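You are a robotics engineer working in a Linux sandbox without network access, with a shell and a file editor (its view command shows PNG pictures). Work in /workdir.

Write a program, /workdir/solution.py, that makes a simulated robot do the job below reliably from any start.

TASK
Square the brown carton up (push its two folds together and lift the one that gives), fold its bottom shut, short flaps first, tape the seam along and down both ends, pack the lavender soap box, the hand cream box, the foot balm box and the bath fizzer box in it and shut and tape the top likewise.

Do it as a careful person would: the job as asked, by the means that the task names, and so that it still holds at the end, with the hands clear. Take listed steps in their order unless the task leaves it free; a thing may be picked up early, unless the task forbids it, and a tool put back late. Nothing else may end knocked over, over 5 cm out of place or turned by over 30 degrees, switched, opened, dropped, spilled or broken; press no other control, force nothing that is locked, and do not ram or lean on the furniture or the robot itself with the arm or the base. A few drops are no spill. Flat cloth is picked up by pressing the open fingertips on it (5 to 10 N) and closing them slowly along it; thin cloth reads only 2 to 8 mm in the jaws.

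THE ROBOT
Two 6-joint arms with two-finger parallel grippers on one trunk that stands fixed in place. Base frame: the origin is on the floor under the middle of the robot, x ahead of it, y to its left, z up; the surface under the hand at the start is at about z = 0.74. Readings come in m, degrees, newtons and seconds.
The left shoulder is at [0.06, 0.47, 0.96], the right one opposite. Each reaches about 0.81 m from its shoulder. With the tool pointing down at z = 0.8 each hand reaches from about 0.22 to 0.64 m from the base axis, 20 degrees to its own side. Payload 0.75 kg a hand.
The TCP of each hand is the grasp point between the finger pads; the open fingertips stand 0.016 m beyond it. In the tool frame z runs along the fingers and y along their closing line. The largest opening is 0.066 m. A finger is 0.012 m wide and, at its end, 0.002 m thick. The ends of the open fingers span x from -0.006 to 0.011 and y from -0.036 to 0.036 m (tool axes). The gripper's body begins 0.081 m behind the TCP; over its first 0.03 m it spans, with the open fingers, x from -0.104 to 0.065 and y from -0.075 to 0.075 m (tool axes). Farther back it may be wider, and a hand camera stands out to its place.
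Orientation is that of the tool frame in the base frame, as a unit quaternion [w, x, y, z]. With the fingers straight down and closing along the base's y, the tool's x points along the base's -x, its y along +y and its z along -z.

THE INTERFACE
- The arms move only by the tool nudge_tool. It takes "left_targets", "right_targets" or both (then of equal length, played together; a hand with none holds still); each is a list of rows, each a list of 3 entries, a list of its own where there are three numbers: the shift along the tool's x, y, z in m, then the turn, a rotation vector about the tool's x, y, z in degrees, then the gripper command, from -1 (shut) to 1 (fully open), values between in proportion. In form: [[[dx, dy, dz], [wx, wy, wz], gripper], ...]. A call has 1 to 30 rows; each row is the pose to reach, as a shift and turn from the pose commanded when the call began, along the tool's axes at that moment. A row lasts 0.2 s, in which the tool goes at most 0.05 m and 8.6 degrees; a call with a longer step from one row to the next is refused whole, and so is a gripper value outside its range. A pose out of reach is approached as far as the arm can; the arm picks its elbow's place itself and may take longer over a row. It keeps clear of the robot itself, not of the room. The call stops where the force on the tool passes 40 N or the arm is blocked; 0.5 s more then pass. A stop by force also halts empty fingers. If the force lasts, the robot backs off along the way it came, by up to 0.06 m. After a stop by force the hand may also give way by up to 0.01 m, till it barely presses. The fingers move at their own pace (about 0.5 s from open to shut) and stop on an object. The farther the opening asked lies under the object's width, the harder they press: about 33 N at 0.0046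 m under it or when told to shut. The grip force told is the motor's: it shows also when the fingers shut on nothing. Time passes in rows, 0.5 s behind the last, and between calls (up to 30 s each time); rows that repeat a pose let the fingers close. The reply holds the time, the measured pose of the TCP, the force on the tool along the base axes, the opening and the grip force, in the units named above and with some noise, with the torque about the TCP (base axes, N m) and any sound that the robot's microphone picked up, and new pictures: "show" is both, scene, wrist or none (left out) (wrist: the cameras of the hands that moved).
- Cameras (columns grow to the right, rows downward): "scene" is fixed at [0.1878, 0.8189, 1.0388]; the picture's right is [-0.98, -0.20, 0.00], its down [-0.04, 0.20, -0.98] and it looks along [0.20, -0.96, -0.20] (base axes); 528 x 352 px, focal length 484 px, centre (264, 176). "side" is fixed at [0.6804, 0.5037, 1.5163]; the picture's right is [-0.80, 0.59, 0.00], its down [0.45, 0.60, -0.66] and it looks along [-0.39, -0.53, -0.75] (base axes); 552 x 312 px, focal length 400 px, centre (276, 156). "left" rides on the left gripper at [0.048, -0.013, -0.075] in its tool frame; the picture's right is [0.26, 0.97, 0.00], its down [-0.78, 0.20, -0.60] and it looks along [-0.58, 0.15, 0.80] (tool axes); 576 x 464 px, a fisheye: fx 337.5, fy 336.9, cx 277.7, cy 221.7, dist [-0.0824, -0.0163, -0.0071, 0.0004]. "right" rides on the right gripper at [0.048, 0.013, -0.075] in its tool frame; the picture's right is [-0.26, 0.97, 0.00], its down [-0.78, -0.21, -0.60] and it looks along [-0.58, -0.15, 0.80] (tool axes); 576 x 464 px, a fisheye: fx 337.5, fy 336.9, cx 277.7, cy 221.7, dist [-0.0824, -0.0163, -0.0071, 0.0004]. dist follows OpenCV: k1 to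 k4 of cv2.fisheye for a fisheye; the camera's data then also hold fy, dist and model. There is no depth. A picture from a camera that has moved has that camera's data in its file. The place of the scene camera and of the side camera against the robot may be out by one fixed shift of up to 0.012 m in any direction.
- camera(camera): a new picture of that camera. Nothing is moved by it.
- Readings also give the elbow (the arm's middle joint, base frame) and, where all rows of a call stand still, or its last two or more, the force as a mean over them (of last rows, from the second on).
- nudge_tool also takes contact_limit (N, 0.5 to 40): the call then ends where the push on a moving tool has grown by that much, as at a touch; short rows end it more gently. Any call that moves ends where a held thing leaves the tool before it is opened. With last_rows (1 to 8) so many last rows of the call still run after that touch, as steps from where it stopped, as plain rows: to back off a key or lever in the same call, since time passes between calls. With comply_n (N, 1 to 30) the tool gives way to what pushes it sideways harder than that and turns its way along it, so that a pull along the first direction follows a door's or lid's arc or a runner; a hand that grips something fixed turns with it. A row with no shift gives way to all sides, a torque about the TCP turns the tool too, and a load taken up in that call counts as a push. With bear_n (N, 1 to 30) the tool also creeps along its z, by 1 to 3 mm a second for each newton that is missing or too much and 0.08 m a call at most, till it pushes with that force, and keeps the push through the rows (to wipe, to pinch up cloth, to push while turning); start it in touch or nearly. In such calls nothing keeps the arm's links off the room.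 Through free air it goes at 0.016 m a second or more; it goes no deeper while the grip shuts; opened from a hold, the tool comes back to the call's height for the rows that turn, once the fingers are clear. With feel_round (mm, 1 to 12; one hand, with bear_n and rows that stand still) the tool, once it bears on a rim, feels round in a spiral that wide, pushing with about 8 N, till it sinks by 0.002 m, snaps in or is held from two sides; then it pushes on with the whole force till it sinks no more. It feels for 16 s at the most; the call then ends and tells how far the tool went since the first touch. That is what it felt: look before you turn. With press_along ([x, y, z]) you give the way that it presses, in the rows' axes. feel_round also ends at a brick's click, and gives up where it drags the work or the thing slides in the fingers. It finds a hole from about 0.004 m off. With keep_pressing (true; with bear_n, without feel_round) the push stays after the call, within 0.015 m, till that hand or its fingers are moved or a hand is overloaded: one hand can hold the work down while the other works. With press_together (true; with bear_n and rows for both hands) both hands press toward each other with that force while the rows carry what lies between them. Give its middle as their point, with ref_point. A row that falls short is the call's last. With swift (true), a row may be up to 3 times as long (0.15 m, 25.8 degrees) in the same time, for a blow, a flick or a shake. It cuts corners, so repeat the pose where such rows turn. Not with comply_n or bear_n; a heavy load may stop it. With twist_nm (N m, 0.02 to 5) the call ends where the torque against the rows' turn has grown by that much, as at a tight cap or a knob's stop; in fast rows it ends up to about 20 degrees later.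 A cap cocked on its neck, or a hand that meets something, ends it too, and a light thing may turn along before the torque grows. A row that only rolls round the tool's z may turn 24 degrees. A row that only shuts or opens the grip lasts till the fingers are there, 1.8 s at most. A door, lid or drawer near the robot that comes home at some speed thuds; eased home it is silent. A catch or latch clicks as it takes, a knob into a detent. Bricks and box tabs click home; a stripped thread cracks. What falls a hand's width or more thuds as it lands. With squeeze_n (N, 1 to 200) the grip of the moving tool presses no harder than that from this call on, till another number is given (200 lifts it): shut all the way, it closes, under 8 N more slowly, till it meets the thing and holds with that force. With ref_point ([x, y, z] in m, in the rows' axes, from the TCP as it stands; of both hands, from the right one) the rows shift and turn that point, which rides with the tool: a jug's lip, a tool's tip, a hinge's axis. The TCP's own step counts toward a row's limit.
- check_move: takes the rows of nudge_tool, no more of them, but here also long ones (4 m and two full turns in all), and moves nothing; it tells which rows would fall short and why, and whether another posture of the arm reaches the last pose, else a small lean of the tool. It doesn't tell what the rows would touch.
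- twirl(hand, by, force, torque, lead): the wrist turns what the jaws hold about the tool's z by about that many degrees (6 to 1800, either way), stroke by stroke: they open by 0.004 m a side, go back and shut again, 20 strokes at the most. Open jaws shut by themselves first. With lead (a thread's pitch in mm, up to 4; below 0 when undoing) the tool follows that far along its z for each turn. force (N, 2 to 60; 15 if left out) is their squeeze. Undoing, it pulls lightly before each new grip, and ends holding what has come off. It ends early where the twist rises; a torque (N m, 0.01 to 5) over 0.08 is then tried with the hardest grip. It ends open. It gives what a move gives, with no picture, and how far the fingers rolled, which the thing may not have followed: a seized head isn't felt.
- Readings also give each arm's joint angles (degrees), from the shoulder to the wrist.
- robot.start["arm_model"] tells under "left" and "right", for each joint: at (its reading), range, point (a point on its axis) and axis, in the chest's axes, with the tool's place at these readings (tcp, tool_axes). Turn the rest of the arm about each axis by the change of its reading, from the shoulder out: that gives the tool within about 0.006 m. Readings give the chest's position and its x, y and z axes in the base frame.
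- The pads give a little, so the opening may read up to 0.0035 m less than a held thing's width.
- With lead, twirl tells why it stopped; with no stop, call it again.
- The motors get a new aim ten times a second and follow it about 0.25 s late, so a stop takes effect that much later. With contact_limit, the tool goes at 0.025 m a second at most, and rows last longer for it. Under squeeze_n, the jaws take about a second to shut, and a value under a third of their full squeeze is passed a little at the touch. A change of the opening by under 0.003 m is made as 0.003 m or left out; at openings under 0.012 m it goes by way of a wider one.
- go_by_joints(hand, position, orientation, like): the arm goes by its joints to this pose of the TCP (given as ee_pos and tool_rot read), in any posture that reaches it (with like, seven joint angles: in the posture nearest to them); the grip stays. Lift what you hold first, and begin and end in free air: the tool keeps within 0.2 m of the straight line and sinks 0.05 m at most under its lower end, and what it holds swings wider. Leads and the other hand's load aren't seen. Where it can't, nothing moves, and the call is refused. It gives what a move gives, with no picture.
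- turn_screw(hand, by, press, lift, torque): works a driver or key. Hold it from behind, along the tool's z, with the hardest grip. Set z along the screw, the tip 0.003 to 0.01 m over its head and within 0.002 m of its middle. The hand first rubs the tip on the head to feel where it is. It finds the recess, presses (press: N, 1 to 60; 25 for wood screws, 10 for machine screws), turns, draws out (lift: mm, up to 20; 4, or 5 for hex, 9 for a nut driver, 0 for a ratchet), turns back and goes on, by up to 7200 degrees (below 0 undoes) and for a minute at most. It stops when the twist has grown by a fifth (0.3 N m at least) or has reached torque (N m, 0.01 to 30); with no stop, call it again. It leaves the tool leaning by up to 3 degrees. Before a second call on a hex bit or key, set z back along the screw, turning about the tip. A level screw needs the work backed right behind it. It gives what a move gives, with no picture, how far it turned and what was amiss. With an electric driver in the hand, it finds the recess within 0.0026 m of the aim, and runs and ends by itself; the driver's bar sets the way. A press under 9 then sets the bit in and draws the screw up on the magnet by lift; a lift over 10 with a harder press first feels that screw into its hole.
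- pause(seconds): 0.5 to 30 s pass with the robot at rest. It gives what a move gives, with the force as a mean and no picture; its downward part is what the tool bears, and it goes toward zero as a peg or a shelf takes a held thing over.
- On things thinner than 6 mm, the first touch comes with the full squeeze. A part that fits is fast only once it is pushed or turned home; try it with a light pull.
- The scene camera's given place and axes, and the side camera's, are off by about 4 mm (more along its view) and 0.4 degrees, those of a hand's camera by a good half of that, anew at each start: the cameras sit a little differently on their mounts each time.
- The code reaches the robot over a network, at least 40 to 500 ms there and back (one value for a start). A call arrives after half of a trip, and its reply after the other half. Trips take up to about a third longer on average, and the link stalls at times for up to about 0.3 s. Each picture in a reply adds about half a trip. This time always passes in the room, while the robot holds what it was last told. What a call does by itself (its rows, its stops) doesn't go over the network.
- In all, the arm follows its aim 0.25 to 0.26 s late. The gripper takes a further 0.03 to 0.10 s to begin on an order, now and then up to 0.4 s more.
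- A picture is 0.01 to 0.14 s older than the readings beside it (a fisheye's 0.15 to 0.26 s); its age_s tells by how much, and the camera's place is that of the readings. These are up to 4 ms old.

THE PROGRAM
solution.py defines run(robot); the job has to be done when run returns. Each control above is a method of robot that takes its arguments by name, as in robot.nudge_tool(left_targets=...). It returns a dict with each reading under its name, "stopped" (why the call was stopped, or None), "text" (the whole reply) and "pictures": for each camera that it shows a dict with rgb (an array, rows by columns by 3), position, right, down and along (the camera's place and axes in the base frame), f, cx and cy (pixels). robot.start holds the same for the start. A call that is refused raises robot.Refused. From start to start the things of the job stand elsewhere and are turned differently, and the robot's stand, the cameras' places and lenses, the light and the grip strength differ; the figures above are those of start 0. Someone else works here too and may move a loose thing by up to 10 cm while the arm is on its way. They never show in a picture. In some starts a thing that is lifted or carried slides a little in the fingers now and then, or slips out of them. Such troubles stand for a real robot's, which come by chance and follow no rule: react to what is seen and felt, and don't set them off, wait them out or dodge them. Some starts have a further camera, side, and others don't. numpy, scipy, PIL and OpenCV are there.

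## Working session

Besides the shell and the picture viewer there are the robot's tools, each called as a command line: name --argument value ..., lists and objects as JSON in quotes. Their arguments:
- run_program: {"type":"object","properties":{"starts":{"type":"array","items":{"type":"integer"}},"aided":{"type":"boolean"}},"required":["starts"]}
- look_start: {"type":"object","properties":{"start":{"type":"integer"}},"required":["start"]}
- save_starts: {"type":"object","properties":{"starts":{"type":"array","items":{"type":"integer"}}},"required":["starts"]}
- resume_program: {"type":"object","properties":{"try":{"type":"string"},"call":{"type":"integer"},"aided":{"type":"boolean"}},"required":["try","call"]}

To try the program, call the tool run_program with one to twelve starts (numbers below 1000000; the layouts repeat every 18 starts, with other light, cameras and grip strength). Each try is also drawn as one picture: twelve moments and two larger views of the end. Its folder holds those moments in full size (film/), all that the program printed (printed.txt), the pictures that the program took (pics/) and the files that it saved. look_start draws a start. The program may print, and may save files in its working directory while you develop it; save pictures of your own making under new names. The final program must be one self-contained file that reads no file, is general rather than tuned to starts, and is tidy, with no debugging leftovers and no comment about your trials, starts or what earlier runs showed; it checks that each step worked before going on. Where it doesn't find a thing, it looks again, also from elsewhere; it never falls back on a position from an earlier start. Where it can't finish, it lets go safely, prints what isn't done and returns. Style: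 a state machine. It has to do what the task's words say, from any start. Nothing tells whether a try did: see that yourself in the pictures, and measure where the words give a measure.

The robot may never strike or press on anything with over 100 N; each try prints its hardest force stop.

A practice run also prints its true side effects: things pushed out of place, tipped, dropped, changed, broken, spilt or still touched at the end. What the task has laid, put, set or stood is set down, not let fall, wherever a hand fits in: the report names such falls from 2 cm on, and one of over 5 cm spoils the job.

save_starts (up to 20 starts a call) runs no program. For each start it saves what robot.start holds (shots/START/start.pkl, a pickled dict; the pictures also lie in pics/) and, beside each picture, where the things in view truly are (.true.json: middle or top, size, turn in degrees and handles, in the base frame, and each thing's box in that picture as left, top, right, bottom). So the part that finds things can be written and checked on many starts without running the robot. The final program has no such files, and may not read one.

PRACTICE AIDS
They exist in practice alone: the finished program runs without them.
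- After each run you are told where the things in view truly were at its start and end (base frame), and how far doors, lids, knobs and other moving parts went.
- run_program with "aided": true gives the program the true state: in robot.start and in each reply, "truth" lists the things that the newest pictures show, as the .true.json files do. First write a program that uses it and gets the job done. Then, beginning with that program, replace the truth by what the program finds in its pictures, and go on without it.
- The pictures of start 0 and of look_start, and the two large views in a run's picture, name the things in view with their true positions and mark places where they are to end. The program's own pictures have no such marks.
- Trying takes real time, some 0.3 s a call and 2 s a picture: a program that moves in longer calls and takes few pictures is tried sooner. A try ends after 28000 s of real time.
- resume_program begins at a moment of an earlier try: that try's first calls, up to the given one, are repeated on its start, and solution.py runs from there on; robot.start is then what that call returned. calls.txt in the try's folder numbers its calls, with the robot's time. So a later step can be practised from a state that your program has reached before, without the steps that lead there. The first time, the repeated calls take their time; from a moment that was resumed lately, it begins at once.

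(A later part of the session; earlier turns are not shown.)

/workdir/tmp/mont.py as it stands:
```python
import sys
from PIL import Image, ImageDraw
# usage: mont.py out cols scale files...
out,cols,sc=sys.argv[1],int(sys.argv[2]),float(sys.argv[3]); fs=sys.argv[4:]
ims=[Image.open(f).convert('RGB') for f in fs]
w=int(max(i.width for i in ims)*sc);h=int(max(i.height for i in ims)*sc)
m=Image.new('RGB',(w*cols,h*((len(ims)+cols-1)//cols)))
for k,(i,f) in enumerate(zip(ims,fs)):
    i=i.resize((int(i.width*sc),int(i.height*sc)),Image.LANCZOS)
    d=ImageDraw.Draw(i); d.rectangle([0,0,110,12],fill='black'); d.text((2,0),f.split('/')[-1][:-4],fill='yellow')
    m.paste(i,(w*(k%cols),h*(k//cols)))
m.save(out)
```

```bash
cd /workdir && cat src/70_bench.py
```

```text
# ----------------------------------------------------------- the workbench

PARKED = {"left": Pose((0.30, 0.42, 1.06), aim(0)), "right": Pose((0.30, -0.45, 1.06), aim(0))}
LOW_THINGS = Block(Pose(), (-1, -2, 0), (2, 2, TABLE + 0.06))


class Workbench(Rig):
    """The arms with what is known of the things on the table, and the ways to find, reach and shift these."""

    def __init__(self, robot):
        super().__init__(robot)
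        self.table, self.flat, self.carton, self.tray, self.gun = LOW_THINGS, None, None, None, None
        self.boxes, self.views, self.sightings = {}, [], []
        self.tray_home = self.gun_home = None

    # Keeping clear.

    def obstacles(self, *without):
        """All that is not in a hand. Until the small things have been found, one layer stands for them."""
        if self.gun is None:
            return [STAND, self.table, LOW_THINGS]
        things = {name: [Block(place, *box_block(BOXES[name]))] for name, place in self.boxes.items()}
        things["tray"] = [Block(self.tray, *TRAY_BLOCK)]
        things["tape gun"] = [Block(self.gun, *part) for part in GUN_PARTS]
        things["carton"] = self.carton.blocks() if self.carton else [Block(self.flat, *FLAT_BLOCK)]
        without += (self.left.holds, self.right.holds)
        return [STAND, self.table] + [block for name, blocks in things.items() if name not in without
                                      for block in blocks]

    def clearance(self, points, *without):
        return min(block.distance(points) for block in self.obstacles(*without))

    def ease(self, plan, *without, besides=()):
        """How comfortably a plan can be carried out: 1 is ample, 0 is not at all."""
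        tracks = []
        for hand, _, poses in plan:
            tracks.append(best_track(self.arms[hand], poses))
            if tracks[-1] is None:
                return 0.0
        blocks, least = self.obstacles(*without) + list(besides), min(1.0, *map(comfort, tracks))
        for (hand, points, _), track in zip(plan, tracks):
            for q in track:
                least = min(least, Space(self.arms[hand], blocks, points).room(q) / 0.015)
                if least <= 0:
                    return 0.0
        return least

    def space(self, hand):
        arm = self.arms[hand]
        return Space(arm, [TABLE_TOP] + self.obstacles(), np.vstack([hand_points(arm.opening), arm.load]),
                     self.arms[OTHER[hand]])

    def travel(self, hand, goal, alone=True):
        """Bring an arm round all obstacles into a posture.

        Where it works alone, an idle other arm makes way if it has to."""
        other, stopped = self.arms[OTHER[hand]], None
        for _ in range(3):
            self.anchor(hand)
            space = self.space(hand)
            route = space.route(goal)
            idle = alone and not other.holds and other.target.gap(PARKED[other.hand])[0] > 0.02
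            if idle and (stopped or not route or space.crowded(goal)):
                self.go(other.hand, [PARKED[other.hand]], alone=False)
                route = self.space(hand).route(goal)
            expect(route, f"the {hand} hand finds no way to {np.round(self.arms[hand].place(goal).p, 3)}")
            stopped = self.swing(hand, route)
            if stopped != FELL_SHORT:
                break
        expect(not stopped, f"the {hand} hand was stopped on its way: {stopped}")

    def go(self, hand, poses, opening=None, alone=True):
        """Bring a hand to the first of these poses, in a posture that reaches the others too."""
        track = best_track(self.arms[hand], poses, -0.5)
        expect(track, f"the {hand} hand cannot reach {np.round(poses[0].p, 3)}")
        if opening is not None and opening != self.arms[hand].opening:
            self.grip(hand, opening, 2)
        self.travel(hand, track[0], alone)

    def take_up(self, plan, openings):
        """Bring the hands to where a plan begins, in the other order if the first bars the way."""
        starts = [(hand, poses, opening) for (hand, _, poses), opening in zip(plan, openings)]
        self.go(*starts[0])
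        for second in starts[1:]:
            try:
                self.go(*second, alone=False)
            except Trouble:
                self.park(starts[0][0])
                self.go(*second)
                self.go(*starts[0], alone=False)

    def park(self, hand):
        self.go(hand, [PARKED[hand]])

    def rise(self, *hands, height=0.06):
        """Stop pressing and go straight up, as far as the arms reach."""
        arms = [self.arms[hand] for hand in hands]
        self.move(**{arm.hand: [arm.pose, arm.farthest(arm.pose, arm.pose.shifted(0, 0, height))] for arm in arms},
                  speed=0.08)

    def work(self, touch, frame, *stages, **options):
        """Take both hands through some stages of a piece of work."""
        stopped = self.lead(*both(touch, frame, *stages), **options)
        if stopped and "left the tool" in stopped:
            stopped = self.lead(*both(touch, frame, stages[-1]), **options)
        expect(not stopped or "left the tool" in stopped, f"the hands were stopped: {stopped}")

    # Finding things.

    def inspect(self, hand, points, count=1):
        """Pictures of some points from different sides, taken with little travel."""
        arm, views = self.arms[hand], []
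        if arm.opening != OPEN:
            self.grip(hand, OPEN, 2)
        postures = viewing_postures(self.space(hand), points, (0.26, 0.39), 30, 0.75)
        while postures and len(views) < count:
            self.travel(hand, min(postures, key=lambda q: np.abs(q - arm.q).max()))
            views.append(self.look(hand))
            postures = [q for q in postures if np.linalg.norm(arm.place(q).p - arm.target.p) > 0.1]
        return views

    def sight(self, hand, name, count):
        """Look at the flat carton or the tray from several postures. Returns how many of the looks told its place."""
        shape, sight = {"flat": (flat_edges()[0][::6], sight_flat), "tray": (TRAY_SHAPE, sight_tray)}[name]
        place, found = getattr(self, name), 0
        self.grip(hand, OPEN, 1)
        space = self.space(hand)
        for q in telling_tour(space, viewing_postures(space, place @ shape, (0.21, 0.35), 70), count + 4):
            self.travel(hand, q)
            view = self.look(hand)
            self.views.append(view)
            camera = sight(view, place)
            if camera is not None:
                self.sightings.append(Sighting(hand, view.joints, view.mount, camera, name))
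                found += 1
            if found == count:
                break
        self.park(hand)
        return found

    def forget(self, name):
        """The flat carton or the tray no longer lies where it was sighted."""
        self.sightings = [s._replace(place=f"{name} until {len(self.sightings)}") if s.place == name else s
                          for s in self.sightings]

    def learn(self):
        """Work out the arms' errors, and where the flat carton and the tray lie, from all sightings so far."""
        sightings, (errors, places, misfits) = explain(self.sightings)
        self.sightings = [s for s, misfit in zip(sightings, misfits) if misfit < MISFIT]
        for hand, arm in self.arms.items():
            arm.q = arm.q + errors[hand][:6] - arm.errors[:6]
            arm.errors = errors[hand]
        for view in self.views:
            view.pose = true_camera(view.hand, view.joints, view.mount, errors[view.hand])
        self.flat, self.tray = places.get("flat", self.flat), places.get("tray", self.tray)

    def find_tray(self, views):
        guess, score = max((spot_tray(view, self.tray.p, 0.3) for view in views), key=lambda found: found[1])
        guess = moved(guess, 0, 0, 180 * (abs(wrap(guess.yaw - self.tray.yaw)) > 90))
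        x, share, _ = fit_outline(views, is_tray_rim, lambda x: [moved(guess, *x) @ TRAY_SHAPE],
                                  vec(0.02, 0.02, 6), crisp=False)
        expect(score + share > 0.75, "the tray does not show")
        self.shift_tray(moved(guess, *x))

    def shift_tray(self, place):
        self.boxes = {name: place @ self.tray.inv() @ box for name, box in self.boxes.items()}
        self.tray = place

    def find_boxes(self, views, names):
        """Find these boxes on the tray or round it, with more pictures if need be."""
        for name in reversed(names):
            expected = self.boxes.get(name)
            others = {other: place for other, place in self.boxes.items() if other != name}
            for reach in (0.17, 0.17, 0.3, 0.4):
                views = views or self.inspect("left", self.tray @ TRAY_SHAPE, 3)
                place, score = find_box(views, BOXES[name], self.tray.p, reach, self.table, others, expected)
                if is_sure(place, score, expected, 0.015):
                    break
                expected, others, views = place, {}, []
            else:
                raise Trouble(f"the {name} does not show")
            self.boxes[name] = place

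    def find_tray_and_boxes(self):
        views = self.inspect("left", self.tray @ TRAY_SHAPE, 3)
        self.find_tray(views)
        self.find_boxes(views, [name for name in BOXES if name in self.boxes])

    def find_gun(self, views):
        """Find the tape gun, however it lies, in these pictures or with more."""
        place = around = self.gun or GUN_PLACE
        marks = np.vstack([GUN_SHAPE[0], GUN_SHAPE[1][::6]])
        for shift in ((0, 0), (0.05, 0.17), (0, -0.17), (-0.12, 0), (0.05, 0.3), (0, 0)):
            if len(views) < 7:
                views = views + self.inspect("right", place @ marks, 3)
            found, share = spot_gun(views, around.p)
            if share > 0.5:
                flat = abs(found.R[2, 2]) > 0.97 and (found @ ROLL)[2] < TABLE + 0.04
                self.gun = fit_gun(views, laid_flat(found))[0] if flat else found
                return
            views, place = views[-3:], found if share > 0.2 else moved(around, *shift, 0)
        raise Trouble("the tape gun does not show")

    def end_is_taped(self, rim):
        """Look at the end wall that faces along a rim's x, from as far out as the right hand gets."""
        arm, points = self.right, rim @ block_points((0.06, -0.04, -0.05), (BODY[0], 0.04, 0))

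        def outward(q):
            return unit(rim.inv() @ (arm.place(q) @ arm.lens.mount.p) - END_LINE[0])[0]

        self.grip("right", OPEN, 1)
        for _ in range(3):
            postures = viewing_postures(self.space("right"), points, (0.16, 0.3), 150, 0.9)
            expect(postures, "there is no view of the carton's end")
            self.travel("right", max(postures, key=outward))
            if shows_tape([self.look("right")], rim, END_LINE):
                return True
        return False

    def find_carton(self, skew=3.0, guesses=()):
        """Measure the opened carton with two pictures, from the hands that are free. Returns the pictures.

        Shut and bottom up, it has the outline that it has upright and open; then the tape tells which it is."""
        hands = [hand for hand in HANDS if not self.arms[hand].holds]
        for enough in (0.55, 0.45, 0.38):
            views = [view for hand in hands for view in self.inspect(hand, self.carton.points(), 2 // len(hands))]
            expect(views, "there is no view of the carton")
            fits = [guess.search(views, skew)[:2] for guess in (self.carton, *guesses)]
            if len({carton.depth for carton, _ in fits}) > 1:
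                fits = [(carton, share) for carton, share in fits
                        if not carton.stands()
                        or (carton.depth == ON_FLAPS) == shows_tape(views, standing(carton.rim, ON_FLAPS))]
            carton, share = max(fits, key=lambda fit: fit[1], default=(None, 0))
            if share > enough:
                self.carton = carton
                return views
        raise Trouble("the carton does not stand as it should")

    # Shifting things.

    def eased(self, hand, frame, force):
        """The frame of a piece of work, raised so far that a hand pressing down in it does so with no more
        than this force."""
        arm = self.arms[hand]
        return frame.shifted(0, 0, -min(arm.lack(force), 0) * np.linalg.inv(arm.stiffness(FINGERTIP))[2, 2])

    def gun_at_hand(self):
        """Whether the tape gun lies roll upward, with room for the hand over its handle."""
        path = [self.gun @ GUN_GRASP.shifted(0, 0, height) for height in (0.15, 0)]
        return (self.gun.R[2, 2] > 0.999 and best_track(self.right, path, -0.5)
                and self.clearance(np.vstack([pose @ hand_points(OPEN) for pose in path]), "tape gun") > 0.003)

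    def gun_is_home(self):
        return np.all(np.array(self.gun.gap(self.gun_home or self.gun)) < (0.035, 20))

    def take_gun(self):
        """Take the tape gun by its handle, lightly at first, so that it swivels all the way."""
        for _ in range(3):
            expect(self.gun_at_hand(), "the tape gun cannot be taken as it lies")
            grasp = self.gun @ GUN_GRASP
            self.go("right", [grasp.shifted(0, 0, 0.09), grasp], OPEN)
            place, share = fit_gun([self.look("right")], self.gun)
            if share > 0.4 and place.gap(self.gun)[0] < 0.015:
                break
            self.find_gun([])
        else:
            raise Trouble("the tape gun does not lie where it was seen")
        self.gun, grasp = place, place @ GUN_GRASP
        self.move(right=[grasp.shifted(0, 0, 0.05), grasp.shifted(0, 0, 0.01)], speed=0.06, opening=0.046)
        self.settle("right")
        self.move(right=grasp, speed=0.025, hold=1)
        self.settle("right", within=0.003)
        self.grip("right", SHUT, 8, squeeze_n=SWIVEL_SQUEEZE)
        expect(abs(self.right.width - HANDLE_WIDTH) < 0.005, "the fingers are not on the gun's handle")
        self.gun_home = self.gun_home or place
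        self.right.holds, self.right.load, self.right.source = "tape gun", GUN_LOAD, self.gun_home @ GUN_GRASP
        self.move(right=grasp.shifted(0, 0, 0.15), speed=0.05, hold=2)
        self.grip("right", SHUT, 4, squeeze_n=200)

    def put_back(self, hand):
        """Set what a hand holds down where it belongs."""
        arm = self.arms[hand]
        self.go(hand, [arm.source.shifted(0, 0, 0.17), arm.source])
        self.move(**{hand: arm.source.shifted(0, 0, 0.05)}, speed=0.05)
        self.lead(**{hand: arm.source}, speed=0.025, hold=1, contact_limit=15)
        self.grip(hand, min(arm.width + 0.028, OPEN), 3, squeeze_n=200)
        if arm.holds == "tape gun":
            self.gun = self.gun_home
        arm.holds, arm.load = None, NO_LOAD
        self.rise(hand, height=0.1)

    def draw_gun(self):
        """With a fingertip on its roll, draw the tape gun into the open; if it stands on its edge, tip it over to where
        there is room."""
        gun, lean = self.gun, abs(self.gun.R[2, 2])
        top = gun @ ROLL + (0, 0, np.interp(lean, (0, 0.5, 1), (0.054, 0.06, 0.028)))

        def room(shift):
            return self.clearance(gun @ GUN_POINTS + shift, "tape gun")

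        if lean < 0.3:
            shift = max((side * gun.R[:, 2] * (1, 1, 0) for side in (-0.07, 0.06)),
                        key=lambda shift: min(room(shift), 0.01))
            way = [Pose(top + shift)]
        else:
            shift = (GUN_PLACE.p - top) * (1, 1, 0)
            shift *= min(0.18 / np.linalg.norm(shift), 1)
            way = slide_way(Pose(top), Pose(top + shift), lambda place: room(place.p - top))
        spots = [top] + [point + (0, 0, 0.016) for point in gun @ HANDLE_LINE[::-5] if lean > 0.9]
        grips = product(spots - top,
                        [aim(*angles) for angles in product((0, 45, -45, 90), (10, 25, 40), (180, 90, -90))])
        expect(way and self.slide([Pose(top)] + way, {"right": grips}, 11, "tape gun"), "the tape gun is out of reach")
        self.gun = gun.shifted(shift)

    def right_gun(self):
        """Turn the tape gun over where it lies.

        Returns False if it does not lie flat on its roll, or if there is no room."""
        def ease(option):
            path, place = option
            swept = np.vstack([place @ GUN_POINTS, place @ drum(0, -0.018, 0.09, 0.04, 0.25)])
            return (self.table.depth([place.p]) > 0.05 and self.clearance(swept, "tape gun") > 0.005
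                    and self.ease([("right", hand_points(0.046), path)], "tape gun"))

        options = (righting(self.gun, roll, heading, way) for heading in (0, -30, 30, -60, -90) for roll in (0, 180)
                   for way in (1, -1))
        option = self.gun.R[2, 2] < -0.999 and easiest(options, ease)
        if not option:
            return False
        path, place = option
        self.go("right", path, OPEN)
        self.move(right=path[1].shifted(0, 0, 0.04), speed=0.06)
        self.settle("right")
        self.move(right=path[1], speed=0.025, hold=1)
        self.grip("right", SHUT, 8, squeeze_n=SWIVEL_SQUEEZE)
        expect(self.right.has_grip(), "the fingers are not on the gun's handle")
        self.move(right=path[2:-1], speed=0.08, hold=1)
        self.grip("right", OPEN, 3, squeeze_n=200)
        self.rise("right", height=0.06)
        self.gun = place
        return True

    def restore_gun(self):
        """See that the tape gun lies in its place. If it has fallen, bring it there and lay it roll upward."""
        for _ in range(9):
            self.find_gun([])
            if self.gun_is_home():
                return
            if self.gun_at_hand():
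                self.take_gun()
                self.empty_hand("right")
            elif not self.right_gun():
                self.draw_gun()
        raise Trouble("the tape gun is not back in its place")

    def slide(self, way, grips, force, *without, riders=()):
        """Press on a thing, between the blocks that ride on it, and take it along a way.

        grips: for each hand, points on the thing and tool axes to choose from. Returns False if a hand cannot
        follow the way."""
        def ease(hand, path):
            room = min([STAND.distance(pose.shifted(0, 0, -0.025) @ HAND_BODY) for pose in path]
                       + [block.distance(path[2] @ hand_points(SHUT)) for block in riders])
            return room > 0 and min(room / 0.015, self.ease([(hand, hand_points(SHUT), path)], *without))

        paths = {hand: easiest((dragging(way, point, R) for point, R in choices), lambda path: ease(hand, path))
                 for hand, choices in grips.items()}
        if not all(paths.values()):
            return False
        self.take_up([(hand, None, path) for hand, path in paths.items()], (SHUT, SHUT))
        self.settle(*paths, within=0.003)
        self.lead(**{hand: path[1] for hand, path in paths.items()}, speed=0.025, contact_limit=15)
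        expect(all(self.arms[hand].miss(path[2])[2] < 0.022 for hand, path in paths.items()), "a fingertip is held up")
        self.settle(*paths)
        presses = dict.fromkeys(paths, 6.0)
        for _ in range(3):
            self.move(**{hand: path[2].amended(press=presses[hand]) for hand, path in paths.items()},
                      speed=0.025, hold=2)
            lacks = {hand: self.arms[hand].lack(force) for hand in paths}
            presses = {hand: np.clip(presses[hand] + lacks[hand], -4, 16) for hand in paths}
            if max(map(abs, lacks.values())) < 2.5:
                break
        paths = {hand: [touch.amended(press=presses[hand]) for touch in path[2:]] for hand, path in paths.items()}
        self.move(**paths, speed=0.06, turn=20, hold=1)
        leads = {hand: np.zeros(3) for hand in paths}
        for _ in range(3):
            misses = {hand: self.arms[hand].miss(path[-1]) * (1, 1, 0) for hand, path in paths.items()}
            if max(map(np.linalg.norm, misses.values())) < 0.008:
                break
            leads = {hand: np.clip(leads[hand] - misses[hand], -0.03, 0.03) for hand in paths}
            if self.lead(**{hand: path[-1].amended(leads[hand]) for hand, path in paths.items()}, speed=0.04, hold=1):
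                break
        self.rise(*paths, height=0.07)
        return True

    def slide_tray(self, goal):
        """Slide the tray, with what is on it, by a fingertip near its middle."""
        own = ("tray", *self.boxes)
        way = slide_way(self.tray, goal, lambda place: self.clearance(place @ block_points(*TRAY_BLOCK), *own))
        expect(way, "there is no way to slide the tray")
        boxes = [Block(place, *box_block(BOXES[name])) for name, place in self.boxes.items()]
        spots = sorted(product(np.arange(-0.07, 0.071, 0.005), np.arange(-0.04, 0.041, 0.005), [TRAY_FLOOR]),
                       key=np.linalg.norm)
        spots = [spot for spot in spots if self.table.depth([self.tray @ spot, goal @ spot]) > 0.025]
        fingers = hand_points(SHUT)
        for hand, gap in product(HANDS, (0.015, 0.011, 0.008, 0.004)):
            axes = [aim(heading, 8, roll) for heading in (SIDE[hand] * 45, SIDE[hand] * 90, 0)
                    for roll in (90, -90, 180)]
            grips = ((spot, R) for spot in spots for R in axes
                     if all(box.distance(placed(FINGERTIP, R, self.tray @ spot) @ fingers) > gap for box in boxes))
            if self.slide(way, {hand: islice(grips, 60)}, 11, *own, riders=boxes):
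                return self.shift_tray(goal)
        raise Trouble("neither hand can slide the tray")

    def lead_flap(self, plans):
        """Pinch a flap, follow the easiest of some plans and let go. Returns False if none will do."""
        plan = easiest(plans, lambda plan: self.ease(plan, "carton"))
        if not plan:
            return False
        hand, _, path = plan[0]
        arm = self.arms[hand]
        self.park(OTHER[hand])
        self.go(hand, path, OPEN)
        self.settle(hand, within=0.003)
        self.move(**{hand: path[1]}, speed=0.05)
        self.settle(hand, within=0.003)
        self.grip(hand, SHUT)
        expect(arm.width > 0.0005, "the fingers missed the flap")
        self.move(**{hand: path[2:-1]}, speed=0.07, turn=22, hold=1)
        self.grip(hand, OPEN, 3)
        self.move(**{hand: path[-1]}, speed=0.06)
        return True

    def pinch(self, hands, flaps, rims, bend=0):
        """Take the carton by a flap, lead it through some rims and let go. Returns False if no hand can."""
        if not self.lead_flap(pinching_plans(self.carton, hands, flaps, rims, bend)):
            return False
        self.carton = self.carton.at(standing(rims[-1], self.carton.depth))
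        return True

    def squeeze(self, rims):
        """Take the carton between the hands, lead it through some rims and let go. Returns False if they cannot."""
        plan = carrying_plan(self.carton, rims)
        if min(self.carton.angles[::2]) < -20 or not self.ease(plan, "carton"):
            return False
        self.take_up(plan, (SHUT, OPEN))
        self.settle(*HANDS)
        for part, speed in ((slice(1, 3), 0.03), (slice(3, -1), 0.06), (slice(-1, None), 0.05)):
            self.move(*[poses[part] for _, _, poses in plan], speed=speed, turn=20, hold=1)
        self.carton = self.carton.at(rims[-1])
        return True

    def carton_room(self, rim):
        """How well the carton would stand there: 1 is well on the table and clear of everything."""
        carton = self.carton.at(rim)
        return min((self.table.depth([rim.p]) - 0.04) / 0.015, self.clearance(carton.points(), "carton") / 0.015)

    def carry_carton(self, goal):
        """Take the carton to a place, or as far toward it as one grip reaches. Returns False if it cannot be taken."""
        carton, loaded = self.carton, len(self.boxes) < len(BOXES)
        way = slide_way(carton.rim, goal, lambda rim: self.clearance(carton.at(rim).points(), "carton"))
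        upright = [k for k in range(4) if abs(carton.angles[k]) < 30]
        for count in (10, 8, 6, 4, 2) if way else ():
            lifted = [rim.shifted(0, 0, 0.002 if loaded else 0.008) for rim in [carton.rim] + way[:count]]
            if self.pinch(HANDS, upright, [carton.rim] + lifted + [way[count - 1].shifted(0, 0, -0.001)]):
                return True
        return (bool(way) and max(self.carton.angles) > 45
                and any(self.squeeze([carton.rim] + way[:count]) for count in (10, 6, 3)))

    def place_carton(self, ease, best, turns=range(-20, 21, 5)):
        """Unless ease(carton) is good where it stands, bring the carton to the nearest place to the best one
        where it is."""
        def worth(rim):
            value = ease(self.carton.at(rim))
            return value > 0 and min(value, self.carton_room(rim))

        self.carton = self.carton.facing(best.yaw)
        if worth(self.carton.rim) > 0.6:
            return
        places = [moved(best, x, y, yaw) for x in np.arange(-0.09, 0.1, 0.01) for y in np.arange(-0.1, 0.1, 0.0125)
                  for yaw in turns]
        goal = easiest((standing(place, self.carton.depth) for place in by_distance(places, best)), worth)
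        expect(goal, "there is no place on the table for the next step")
        for _ in range(4):
            if worth(self.carton.rim) > 0.8 * worth(goal) or not self.carry_carton(goal):
                break
            self.find_carton()
            self.carton = self.carton.facing(best.yaw)
            if worth(self.carton.rim) > 0.3 * worth(goal):
                break
        expect(worth(self.carton.rim) > 0, "the carton could not be brought to its place")
```

```bash
cd /workdir && cat src/25_space.py; cat tmp/rp.py
```

```text
# --------------------------------------------------------------- free space

def block_points(low, high, spacing=0.025):
    """Points on the faces of a block."""
    axes = [np.linspace(a, b, 2 + int((b - a) / spacing)) for a, b in zip(low, high)]
    points = np.stack(np.meshgrid(*axes), -1).reshape(-1, 3)
    return points[np.any((points == low) | (points == high), axis=1)]


def corners_of(low, high):
    return np.array(list(product(*zip(low, high))), float)


class Block:
    """An obstacle: a block between two corners in a frame."""

    def __init__(self, frame, low, high):
        self.to_local, self.low, self.high = frame.inv(), np.array(low, float), np.array(high, float)

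    def distance(self, points):
        local = self.to_local @ points
        beyond = np.maximum(self.low - local, local - self.high)
        return (np.linalg.norm(np.maximum(beyond, 0), axis=-1) + np.minimum(beyond.max(-1), 0)).min()


class Stand(Block):
    """The robot's own stand, from which its controller keeps the hands a centimetre away."""

    def distance(self, points):
        distance = super().distance(points)
        return min(distance, 3 * (distance - 0.01))


TABLE_TOP = Block(Pose(), (-1, -2, 0), (2, 2, TABLE))
STAND = Stand(Pose(), (-0.4, -0.62, 0), (0.165, 0.62, 0.83))
HAND_BODY = np.vstack([block_points(*corners) for corners in (
    ((-0.017, -0.075, -0.1), (0.026, 0.075, -0.072)), ((0.03, -0.022, -0.085), (0.065, 0.022, -0.065)),
    ((-0.104, -0.03, -0.125), (-0.05, 0.03, -0.083)), ((-0.035, -0.035, -0.2), (0.035, 0.035, -0.1)))])


def hand_points(opening):
    """Points on a hand with its fingers this far apart, in the tool frame."""
    finger = [(x, side * (opening / 2 + y), z)
              for t in np.linspace(0, 1, 4) for x in (-0.002 - 0.023 * t, 0.010 + 0.022 * t)
              for y in (0, 0.002 + 0.022 * t) for z in [0.016 - 0.066 * t] for side in (-1, 1)]
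    return np.vstack([finger, HAND_BODY])


def limb_points(arm, q):
    """Points on the middle line of the upper arm and the forearm."""
    elbow, wrist, _ = links(arm.hand, q)
    t = np.linspace(0, 1, 8)[:, None]
    return np.vstack([SHOULDER[arm.hand] + t[3:] * (elbow - SHOULDER[arm.hand]), elbow + t * (wrist - elbow)])


class Space:
    """What one arm, with what it carries, has to keep clear of."""

    def __init__(self, arm, blocks, points, other=None):
        self.arm, self.blocks, self.points = arm, blocks, points
        self.other = other and (cKDTree(other.target @ np.vstack([hand_points(other.opening), other.load])),
                                cKDTree(limb_points(other, other.q)))

    def room(self, q):
        """The least distance to anything at these joint angles."""
        hand, limbs = self.arm.place(q) @ self.points, limb_points(self.arm, q)
        if joint_margin(q) < 3 or (limbs[-1] - SHOULDER[self.arm.hand])[:2] @ cos_sin(q[0]) < 0.08:
            return -1.0
        gaps = [min(block.distance(hand), block.distance(limbs) - 0.035) for block in self.blocks]
        gaps.append(np.hypot(*(hand[hand[:, 2] < 1.05] - SHOULDER[self.arm.hand])[:, :2].T).min(initial=1) - 0.09)
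        gaps.append(np.linalg.norm(hand[::4, None] - limbs[None, :4], axis=-1).min() - 0.05)
        gaps.append((q[2] - STRETCHED_ELBOW) / 500)
        return min(gaps + [self.apart(hand, limbs)])

    def apart(self, hand, limbs):
        """The distance of these points of a hand and its arm from the other arm."""
        return min((min(tree.query(hand)[0].min(), tree.query(limbs)[0].min() - 0.035) - thick
                    for tree, thick in zip(self.other or (), (0.015, 0.05))), default=1.0)

    def crowded(self, q):
        return self.apart(self.arm.place(q) @ self.points, limb_points(self.arm, q)) < 0.02

    def passable(self, a, b, margins):
        """Whether the way by the joints from a to b keeps margins that may be less near its two ends."""
        count = 2 + int(np.abs(b - a).max() / 3)
        for t in sorted(np.linspace(0, 1, count), key=lambda t: abs(t - 0.5)):
            steps = np.array([t, 1 - t]) * (count - 1)
            if self.room(a + t * (b - a)) < min(0.025, *(np.array(margins) + 0.002 * steps)):
                return False
        return True

    def route(self, goal):
        """Postures that lead to the goal, or None."""
        arm, start = self.arm, self.arm.q

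        def leaving(q, back, height):
            """Draw back along the fingers, then go up."""
            drawn = arm.place(q) @ Pose((0, 0, -back))
            return [arm.solve(drawn, q), arm.solve(drawn.shifted(0, 0, height), q)]

        exits = ((0, 0), (0, 0.05), (0.03, 0), (0, 0.12), (0.03, 0.08), (0, 0.2))
        outs, ins = ([leaving(q, *exit) for exit in exits] for q in (start, goal))
        ways = [a + b[::-1] for a in outs for b in ins]
        for shares in [(0.5,)] * 200 + [(0.3, 0.7), (0.9,), (0.1,)] * 200:
            detour = [start + t * (goal - start) + RANDOM.normal(0, 22, 6) - (0, 20, 0, 0, 0, 0) for t in shares]
            ways.append(outs[RANDOM.integers(6)] + detour + ins[RANDOM.integers(6)][::-1])
        for way in ways:
            if any(q is None for q in way):
                continue
            stops = [start] + [q for q, before in zip(way + [goal], [start] + way) if np.abs(q - before).max() > 0.2]
            margins = [min(0.025, self.room(q) - 0.003) for q in stops]
            if min(margins) >= min(margins[0], margins[-1], 0.012) and all(
                    self.passable(*stops[i:i + 2], margins[i:i + 2]) for i in range(len(stops) - 1)):
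                return stops[1:] or [goal]
        return None


def comfort(track):
    """How well postures keep off the joints' stops, a stretched elbow and a straight or whirling wrist: under 0
    is too near."""
    if any(q is None or q[4] * track[0][4] < 0 for q in track):
        return -1.0
    whirl = np.abs(np.diff(track, axis=0)).max(initial=0)
    return min((80 - whirl) / 20,
               *(min((joint_margin(q) - 6) / 6, (q[2] - STRETCHED_ELBOW - 8) / 16, (abs(q[4]) - 9) / 8) for q in track))


def best_track(arm, poses, least=0.0):
    """The joint angles through a row of poses in the better of the wrist's two postures; None if neither will do."""
    q, tracks = arm.solve(poses[0]), []
    if q is None:
        return None
    for near in sorted((q, np.r_[q[:3], wrap(q[3] + 180), -q[4], wrap(q[5] + 180)]), key=lambda q: abs(q[3])):
        track = []
        for pose in poses:
            near = arm.solve(pose, near)
            if near is None:
                return None
            track.append(near)
        if comfort(track) >= least:
            tracks.append(track)
    return max(tracks, key=lambda track: min(comfort(track), 1) - np.abs(track)[:, 3].max() / 90, default=None)


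def by_distance(places, origin):
    return sorted(places,
                  key=lambda place: np.linalg.norm(place.p - origin.p) + 0.002 * abs(wrap(place.yaw - origin.yaw)))


def easiest(options, ease):
    """The first option with an ease of 1 or more, else the one with the most; None if none is over 0."""
    best, most = None, 0
    for option in options:
        value = ease(option)
        if value >= 1:
            return option
        if value > most:
            best, most = option, value
    return best


def slide_way(start, goal, room):
    """Places through which a thing can be slid from start to goal with room all round; None if there are none."""
    least = min(0.012, room(start) - 0.004, room(goal) - 0.004)
    for spread in np.linspace(0, 0.07, 150):
        stops = [start, moved(start.toward(goal, RANDOM.uniform(0, 1) ** 2), *RANDOM.normal(0, spread, 2), 0), goal]
        way = [a.toward(b, t) for a, b in zip(stops, stops[1:]) for t in np.linspace(0, 1, 6)[1:]]
        if all(room(place) > least for place in way):
            return way
    return None
"""replay the perception of an unaided try from its pictures: J=replay('114_start68')"""
import sys,glob,pickle,json,os; sys.dont_write_bytecode=True; sys.path.insert(0,'/workdir/dev')
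import sol
from sol import *
from PIL import Image
np.set_printoptions(precision=3,suppress=True,linewidth=170)
class FakeArm:
    def __init__(s,arm,p): s.hand,s.errors,s.gains,s.width,s.p=arm.hand,arm.errors,arm.gains,.066,camera_pose(p)@arm.lens.mount.inv()
    def read_pose(s): return s.p
    def read_joints(s): return inverse(s.hand,s.p,None)
class Rb: pass
class Replay(Job):
    def view(s,f):
        h=f[:-4].split('_')[-1]; p=json.load(open(f[:-3]+'json')); p['rgb']=np.array(Image.open(f).convert('RGB'))
        a=FakeArm(s.arms[h],p); v=View(p,a); s.arms[h].gains=a.gains; v.n=int(os.path.basename(f).split('_')[0]); return v
    def look(s,hand):
        f=s.files.pop(0); assert hand in f,(hand,f); return s.view(f)
    def move(s,*a,**k): pass
    travel=park=grip=move
    def inspect(s,hand,points,count=1): return [s.look(hand) for _ in range(count)]
def replay(d):
    c='/tmp/rp_%s.pkl'%d
    if os.path.exists(c): return pickle.load(open(c,'rb'))
    r=Rb(); r.start=pickle.load(open('/workdir/shots/%s/start.pkl'%d.split('start')[1],'rb')); J=Replay(r)
    J.files=[f for f in sorted(glob.glob('/workdir/runs/%s/pics/*.png'%d),key=lambda f:int(os.path.basename(f).split('_')[0])) if '/000_' not in f]
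    tt,vp=sol.telling_tour,sol.viewing_postures; sol.telling_tour=lambda s,p,n:[0]*n; sol.viewing_postures=lambda *a:[]
    J.survey(); J.calibrate(); J.take_stock(); sol.telling_tour,sol.viewing_postures=tt,vp
    pickle.dump(J,open(c,'wb')); return J
```

```bash
cd /workdir && cat src/61_touches.py; sed -n 1,40p src/62_boxes.py; grep -n "^def " src/62_boxes.py src/60_carton.py; head -c 600 runs/121_start86/calls.txt; ls runs/121_start86/pics | sed 's/.json//;s/.png//' | sort -n | uniq | tr '\n' ' ' | sed 's/_right/r/g;s/_left/l/g'
```

```text
# ------------------------------------------------------------ the touches
# Each function gives the touch of one hand in one piece of work, for some stage of that work. A plan is a list of
# (hand, points of the hand, poses): the poses that the work takes a hand through, for finding a place to do it in.

BACK_CORNER, FRONT_CORNER = vec(-0.002, 0, 0.016), vec(0.010, 0, 0.016)
SIDE = {"left": -1, "right": 1}


def both(touch, frame, *stages):
    return [[touch(frame, hand, *stage) for stage in stages] for hand in HANDS]


def plan_for(openings, paths):
    return [(hand, hand_points(opening), path) for hand, opening, path in zip(HANDS, openings, paths)]


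def foremost(R, direction):
    """The corner of a fingertip that meets a surface first."""
    return max((BACK_CORNER, FRONT_CORNER), key=lambda corner: (R @ corner) @ direction)


def dragging(way, point, R):
    """A shut hand comes down on a point of a thing and takes it along a way."""
    spots = [place @ point for place in way]
    return ([Touch(Pose(), FINGERTIP, R, spots[0] + (0, 0, height)) for height in (0.065, 0.008, 0)]
            + [Touch(Pose(), FINGERTIP, R, b, 4 * unit(b - a + 1e-9)) for a, b in zip(spots, spots[1:])])


# Squaring, in the flat carton's frame. `near` is where the left hand has found the near fold.

def backstop(flat, x, z, push=0, press=0):
    """The left fingertips behind the near fold."""
    return Touch(flat, (0.004, -0.002, 0.016), aim(0, 41, -90), (x, 0, z), (push, 0, -press))


def poke(flat, x, z, push=0, press=0):
    """The right fingertips against the far fold."""
    return Touch(flat, BACK_CORNER, aim(180, 36), (x, 0, z), (-push, 0, -press))


def far_fold(near, angle):
    """The far fold's x and z when the end walls stand at an angle."""
    return vec(near + LENGTH, BOARD) + WIDTH * np.array(cos_sin(angle))


def lift_fold(flat, near, angle, force):
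    at = far_fold(near, angle)
    return poke(flat, *at, *force * unit(at - (near, BOARD)))


UPPER_FINGER = vec(0.004, 0.034, 0.016)
RETREAT = ((-0.12, 0.02), (-0.16, 0.09), (-0.2, 0.16))  # of the left hand, before the walls swing over its place


def straddle(flat, near, angle, push=0, press=0, back=0.0, up=0.0):
    """The right hand astride the far fold, one finger on top of the carton."""
    x, z = far_fold(near, angle) + (back - np.interp(angle, (68, 90), (0.071, 0.058)), BOARD + up)
    return Touch(flat, UPPER_FINGER, aim(180, 22, 90), (x, 0, z), (-push, 0, -press))


def squaring_plan(flat):
    left = [backstop(flat, x, z) for x, z in ((-0.109, 0.04), (-0.112, 0.003), (-0.085, 0.003), (-0.16, 0.09))]
    right = [poke(flat, 0.248, 0.04), poke(flat, 0.25, 0.007)]
    right += [lift_fold(flat, -0.09, a, 0) for a in (30, 60, 90, 35)]
    return plan_for((SHUT, OPEN), (left, right))


def straightening_plan(flat, first):
    left = [backstop(flat, x, z) for x, z in ((-0.125, 0.03), (NEAR_FOLD, 0.003), *RETREAT)]
    right = [straddle(flat, NEAR_FOLD, first, back=0.025, up=0.05)]
    right += [straddle(flat, NEAR_FOLD, a) for a in (first, 94, 115, 136)] + [straddle(flat, NEAR_FOLD, 86, up=0.06)]
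    return plan_for((SHUT, OPEN), (left, right))


SWING_BEND = -15


def swinging_up(carton, goal):
    """The rims through which the lying carton swings up to stand at a place, bottom upward."""
    axle = vec(0, 0, -BODY[2] / 2)
    shift, turn = (goal.p - carton.rim @ axle) * (1, 1, 0), wrap(goal.yaw - carton.rim.yaw)
    rims = [tumbled(carton, axle, rot_z(t * turn) @ carton.rim.R @ rot_x(-90 * t), 0.015).shifted(t * shift)
            for t in np.linspace(0, 1, 8)[1:]]
    return [carton.rim] + rims + [rims[-1].shifted(0, 0, -0.017)]


def pinching_plans(carton, hands, flaps, rims, bend=0):
    """The ways to take the carton by a flap and lead it through some rims. The flap may be bent at first."""
    back, blocks = Pose((0, 0, -0.036)), carton.blocks()
    for lean, k, roll, hand in product((15, -15, 0, -30, 30, -42, 42), flaps, (180, 0), hands):
        path = [rim @ carton.pinch(k, lean, roll, part) for rim, part in zip(rims, np.linspace(bend, 0, len(rims)))]
        if all(block.distance(path[0] @ HAND_BODY) > 0.01 for block in blocks):
            yield [(hand, hand_points(OPEN), [path[0] @ back] + path + [path[-1] @ back])]


# The flaps, in the rim's frame, which has its x toward the robot and so its y toward the robot's right.

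def crease(carton, hand, angle, radius, opening, off=0.0, force=0):
    """One finger pushes a short flap in; the other stays outside the wall, so that shutting them creases it."""
    end, (c, s) = -SIDE[hand], cos_sin(angle)
    lean, aside = (18, 0.02) if max(carton.angles[::2]) < -45 else (10, -0.018)
    R, normal = aim(90 + 90 * end, np.interp(angle, (0, 90), (10, 5)), 90) @ rot_y(-lean), vec(end * c, 0, s)
    at = vec(end * (LENGTH / 2 - radius * s), aside * np.sign(R[1, 0]), radius * c - BOARD) + (0.0045 + off) * normal
    return Touch(carton.rim, (0, -end * np.sign(R[0, 1]) * opening / 2, 0.016), R, at, -force * normal)


def creasing_plan(carton):
    return plan_for((0.054, 0.054), both(crease, carton, (0, 0.08, 0.054, 0.012), (0, 0.055, 0.054), (90, 0.04, 0.054),
                                         (150, 0.035, 0.02)))


def bending_plans(carton, k):
    """The ways to bend a long flap over by a corner, where the hand clears the other one."""
    back, hinge = Pose((0, 0, -0.06)), carton.rim @ carton.hinge(k)
    for hand, end, roll in product(HANDS[::-1], (1, -1), (180, 0)):
        grasp = Pose((0.07 * end, BOARD / 2, FLAP - 0.016), aim(0, -54 * end, roll))
        path = [hinge @ Pose(R=rot_x(bend)) @ grasp for bend in (0, 13, 26, 39, 50, 37, 24)]
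        yield [(hand, hand_points(OPEN), [path[0] @ back] + path + [path[-1] @ back])]


def fold(rim, hand, angle, radius, off=0.0, force=0):
    """The fingertips push a long flap over from its outer side."""
    side, (c, s) = SIDE[hand], cos_sin(angle)
    R, normal = aim(90 if side < 0 else -55, np.interp(angle, (-80, -20), (60, 42))), vec(0, side * c, s)
    if side > 0:
        radius = min(radius, np.interp(angle, (45, 90), (0.1, 0.035)))
    at = vec(0.062 if side < 0 else 0.035, side * (WIDTH / 2 - radius * s), radius * c) + (BOARD + off) * normal
    return Touch(rim, foremost(R, -normal), R, at, -force * normal)


def hold_seam(rim, twist, tip, force):
    """The open left hand turns about one fingertip till the other stands on the second long flap."""
    R, finger = rot_z(twist) @ rot_y(-tip) @ aim(90, 42), vec(0, 0.034, 0)
    point = FRONT_CORNER + finger * (tip > 0)
    return Touch(rim, point, R, vec(0.028, -0.027, BOARD) + R @ (point - FRONT_CORNER - finger), (0, 0, -force))


def hold_down(rim, height, force=0):
    """The left hand on the carton's edge, beside the way of the tape gun."""
    return Touch(rim, FRONT_CORNER, aim(90, 48), (0, -0.06, BOARD + height), (0, 0, -force))


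def folding_plan(rim, first):
    left, right = both(fold, rim, (first, 0.1, 0.015), (first, 0.055, 0.015), (max(first, 0), 0.055), (90, 0.043))
    held = hold_seam(rim, 42, 0, 0)
    left += [hold_seam(rim, 21, 0, 0), held, held.shifted(0, 0, 0.07), held.toward(hold_down(rim, 0.06), 0.5),
             hold_down(rim, 0)]
    return plan_for((OPEN, SHUT), (left, right))


def spread(rim, hand, angle, radius=0.05, off=0.0, force=0):
    """The fingertips push a long flap outward from its inner side."""
    side, (c, s) = SIDE[hand], cos_sin(angle)
    normal = vec(0, side * c, -s)
    corner = BACK_CORNER + (0.012 * np.clip((angle - 90) / 30, 0, 1), 0, 0)
    at = vec(0, side * (WIDTH / 2 + radius * s), radius * c) - (0.001 + off) * normal
    return Touch(rim, corner, aim(-90 * side, 15, 180), at, force * normal)


def spreading_plan(rim):
    return plan_for((OPEN, OPEN), both(spread, rim, (0, 0.105, 0.012), (0,), (90,), (150,)))


FLIP_AXLE = vec(0, 0, -0.0425)


def flipped(carton, angle, lift):
    return tumbled(carton, FLIP_AXLE, carton.rim.R @ rot_y(-angle), lift)


def flip(carton, hand, angle, lift, gap=0.0, force=0):
    """The carton is squeezed between the hands; it turns on the left fingertip as the right hand rolls.

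    The right fingertips grip only while they stand nearly square to the wall, so that hand tilts no sooner than the
    table demands."""
    side, rim = SIDE[hand], flipped(carton, angle, lift)
    if hand == "left":
        rim, R = placed(FLIP_AXLE, carton.rim.R, rim @ FLIP_AXLE), aim(90, 60)
    else:
        tilt = np.interp((rim @ FLIP_AXLE)[2] - TABLE, (0.046, 0.054, 0.066, 0.1), (26, 18, 14, 6))
        R = np.array([[0.0, -1, 0], [0, 0, -1], [1, 0, 0]]) @ rot_z(30) @ rot_y(tilt)
    return Touch(rim, BACK_CORNER, R, FLIP_AXLE + (0, side * (BODY[1] + gap), 0), (0, -side * force, 0))


def flipping_plan(carton, first=0):
    return plan_for((SHUT, OPEN),
                    both(flip, carton, (first, 0, 0.03), *[(a, 0.02) for a in range(first, 181, 45)], (180, 0, 0.04)))


def carrying_plan(carton, rims):
    """Squeezed as for turning over, the carton is led through some rims."""
    stages = ([(rims[0], 0, 0.03, 0), (rims[0], 0, 0, 0), (rims[0], 0, 0, 8)] + [(rim, 0.004, 0, 8) for rim in rims]
              + [(rims[-1], 0, 0, 8), (rims[-1], 0, 0.04, 0)])
    return plan_for((SHUT, OPEN), [[flip(carton.at(rim), hand, 0, *stage) for rim, *stage in stages] for hand in HANDS])


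# --------------------------------------------------------------- the boxes
# A box's frame lies in the middle of its underside, x along its length. It is gripped across its width.
# seat: x, y and yaw in the carton; lean: about its length, away from a near wall; rake: of the hand toward its end.

def is_pink(r, g, b):
    return np.minimum(np.minimum(r - g, r - b) - 0.05, b - g + 0.005) / 0.03


def is_purple(r, g, b):
    return np.minimum(np.minimum(r - g - 0.01, b - g - 0.02), b - r + 0.015) / 0.02


def is_green(r, g, b):
    return np.minimum(g - r - 0.09, g - b - 0.04) / 0.03


def is_yellow(r, g, b):
    return np.minimum(g - b - 0.15, r - g + 0.02) / 0.04


Box = namedtuple("Box", "size tint seat lean rake depth")
BOXES = {"lavender soap box": Box(vec(0.082, 0.054, 0.03), is_purple, (-0.059, 0.022, 90), -21, 7, 0.015),
         "hand cream box": Box(vec(0.115, 0.036, 0.034), is_pink, (0, -0.045, 0), 17, 10, 0.012),
         "foot balm box": Box(vec(0.072, 0.044, 0.028), is_green, (0.06, 0.021, 90), 21, 7, 0.015),
         "bath fizzer box": Box(vec(0.052, 0.052, 0.05), is_yellow, (0.003, 0.021, 90), 0, 7, 0.016)}


def box_grasp(box):
    return placed(FINGERTIP, aim(0) @ rot_y(-box.rake), (0, 0, box.size[2] - box.depth))


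def box_opening(box):
    return min(OPEN, box.size[1] + 0.024)


def picking_plans(place, box):
    """The ways to come down on a box."""
    grasps = [moved(place, 0, 0, turn) @ box_grasp(box)
src/62_boxes.py:7:def is_pink(r, g, b):
src/62_boxes.py:11:def is_purple(r, g, b):
src/62_boxes.py:15:def is_green(r, g, b):
src/62_boxes.py:19:def is_yellow(r, g, b):
src/62_boxes.py:30:def box_grasp(box):
src/62_boxes.py:34:def box_opening(box):
src/62_boxes.py:38:def picking_plans(place, box):
src/62_boxes.py:45:def box_seat(rim, box):
src/62_boxes.py:53:def box_block(box):
src/62_boxes.py:57:def spot_box(views, box, near, reach, table, others):
src/62_boxes.py:69:def match_top(views, box, near, reach, turns):
src/62_boxes.py:103:def find_box(views, box, near, reach, table, others, expected):
src/62_boxes.py:117:def is_sure(place, score, expected, within):
src/62_boxes.py:122:def packing_plan(rim):
src/60_carton.py:125:def shows_tape(views, rim, line=SEAM_LINE):
src/60_carton.py:137:def lying(skew):
src/60_carton.py:142:def half_open(flat):
src/60_carton.py:147:def standing(place, depth):
src/60_carton.py:152:def tumbled(carton, axle, R, lift):
1 1.8 s nudge_tool
2 3.2 s pause
3 3.8 s camera
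4 5.5 s pause
5 5.9 s camera
6 7.7 s nudge_tool
7 9.1 s pause
8 9.6 s camera
9 11.2 s pause
10 11.7 s camera
11 15.2 s nudge_tool
12 16.6 s pause
13 17.1 s camera
14 18.8 s pause
15 19.2 s camera
16 22.1 s nudge_tool
17 24.8 s nudge_tool
18 26.2 s pause
19 26.6 s camera
20 33.6 s nudge_tool
21 37.4 s nudge_tool
22 38.8 s pause
23 39.3 s camera
24 46.3 s nudge_tool
25 52.9 s nudge_tool
26 55.8 s nudge_tool
27 57.3 s pause
28 57.8 s camera
29 63.9 s nudge_tool
30 65.3 s pause
31 65.8 s camera
32 72.8 s nudge_tool
33 74.5 s nudge_tool
34 76.0 s paus000l 000r 000_scene 000_side 003l 006r 009l 012r 016l 018r 023r 029r 036r 040r 045r 049r 054r 058r 062r 069l 073l 077l 082l 086l 091l 094l 098l 102l 105l 109l 112l 128l 132l 135l 156r 161r 164r 170l 174l 178l 197l 200r 219l 222r 235l 239r 256l 260r 272l 275r 295l 298r 311r 314r 317r 327r 332r 396l 401r 406r 411r 430l 434r 447l 450r 463l 466r 479l 482r 494l 497r 502l 525l 547l 550r 553l 556l 560l 564l 586l 589r 593l 596l 599l 603l 624l 627r 631l 634l 637l 641l 661r 664r 667r 672l 675l 690l 693l 
```

```bash
cd /workdir && sed -n 38,56p src/62_boxes.py; sed -n 120,125p src/62_boxes.py; sed -n 1,62p src/60_carton.py; cd runs/121_start86/pics && python3 /workdir/tmp/mont.py /tmp/m.png 4 0.7 447_left.png 463_left.png 479_left.png 494_left.png 497_right.png 525_left.png 547_left.png 550_right.png
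```

```text
def picking_plans(place, box):
    """The ways to come down on a box."""
    grasps = [moved(place, 0, 0, turn) @ box_grasp(box)
              for turn in range(0, 360, 90 if box.size[0] == box.size[1] else 180)]
    return [[("left", hand_points(box_opening(box)), [grasp.shifted(0, 0, 0.08), grasp])] for grasp in grasps]


def box_seat(rim, box):
    """The tool pose that sets a box's lower edge down just over the carton's floor."""
    x, y, yaw = box.seat
    edge = vec(0, np.sign(box.lean) * box.size[1] / 2, 0)
    return rim @ placed(edge, rot_z(yaw) @ rot_x(-box.lean),
                        vec(x, y, FLOOR + 0.003) + rot_z(yaw) @ edge) @ box_grasp(box)


def box_block(box):
    return box.size * (-0.5, -0.5, 0), box.size * (0.5, 0.5, 1)




def packing_plan(rim):
    return [("left", hand_points(OPEN), [box_seat(rim, box).shifted(0, 0, 0.12), box_seat(rim, box)])
            for box in BOXES.values()]


# ------------------------------------------------------ the squared carton
# Its frame, the rim, lies in the middle of the opening that is worked on: z points out of it, x along the length.
# Flaps 0 and 2 are the long ones, at +y and -y; 1 and 3 the short ones, at -x and +x. Their angles grow inward.

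BODY, FLOOR = vec(0.1035, 0.0735, 0.101), -0.0955
ON_FLAPS, ON_BOTTOM = 0.1715, 0.1045  # from the rim to the carton's other end
SEAM_LINE = np.linspace((-0.085, 0, BOARD), (0.085, 0, BOARD), 30)
END_LINE = np.linspace((BODY[0], 0, -0.015), (BODY[0], 0, -0.03), 30)


class Carton:
    def __init__(self, rim, depth, angles=(0, 0, 0, 0), skew=0.0):
        self.rim, self.depth, self.angles, self.skew = rim, depth, np.array(angles, float), skew

    def at(self, rim):
        return Carton(rim, self.depth, self.angles)

    def facing(self, yaw):
        """The same carton, its frame turned half round if that is nearer to a yaw."""
        if abs(wrap(self.rim.yaw - yaw)) <= 90:
            return self
        return Carton(self.rim @ Pose(R=rot_z(180)), self.depth, np.roll(self.angles, 2))

    def stands(self):
        return self.rim.R[2, 2] > 0.5

    def outermost(self):
        """An angle that lies outside both long flaps."""
        return min(*self.angles[::2], 0) - 5

    def skewed(self, skew):
        """The lying carton with its walls at another angle."""
        return Carton(self.rim @ lying(self.skew).inv() @ lying(skew), self.depth, skew=skew)

    def turnings(self):
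        """How the carton with its taped bottom up may stand once it has been turned over, or part of the way."""
        return ([Carton(standing(self.rim, ON_BOTTOM), ON_BOTTOM)]
                + [Carton(flipped(self, a, 0), ON_FLAPS, [90] * 4) for a in (90, 0)])

    def mishaps(self, taped):
        """The other ways in which the carton may stand after a step that was left unfinished."""
        if taped and self.depth == ON_FLAPS:
            return self.at(flipped(self, 0 if self.stands() else -90, 0)).turnings()
        if not self.stands():
            return [self.skewed(skew) for skew in (0, 28, 57)] + [Carton(standing(self.rim, ON_FLAPS), ON_FLAPS)]
        return [Carton(self.rim, self.depth, (long, short) * 2)
                for long, short in ((-70, 0), (0, 0), (-60, 80), (0, 80), (45, 90), (90, 90))]

    def hinge(self, k):
        """A flap's frame in the rim's: x along its hinge, z toward its edge, y out of its outer face."""
        middle = (0, LENGTH / 2, -BOARD) if k % 2 else (0, WIDTH / 2, 0)
        return Pose(R=rot_z(90 * k)) @ Pose(middle, rot_x(self.angles[k]))

    def pieces(self):
        """The long walls, the end walls and the flaps, each as a frame in the rim's and two corners."""
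        return ([(Pose(), (-LENGTH / 2, -BODY[1], -self.depth), (LENGTH / 2, BODY[1], 0)),
                 (Pose(), (-BODY[0], -WIDTH / 2, BOARD - self.depth), (BODY[0], WIDTH / 2, -BOARD))]
                + [(self.hinge(k), (-half, 0, 0), (half, BOARD, FLAP)) for k, half in enumerate((0.097, 0.067) * 2)])

    def parts(self):
```

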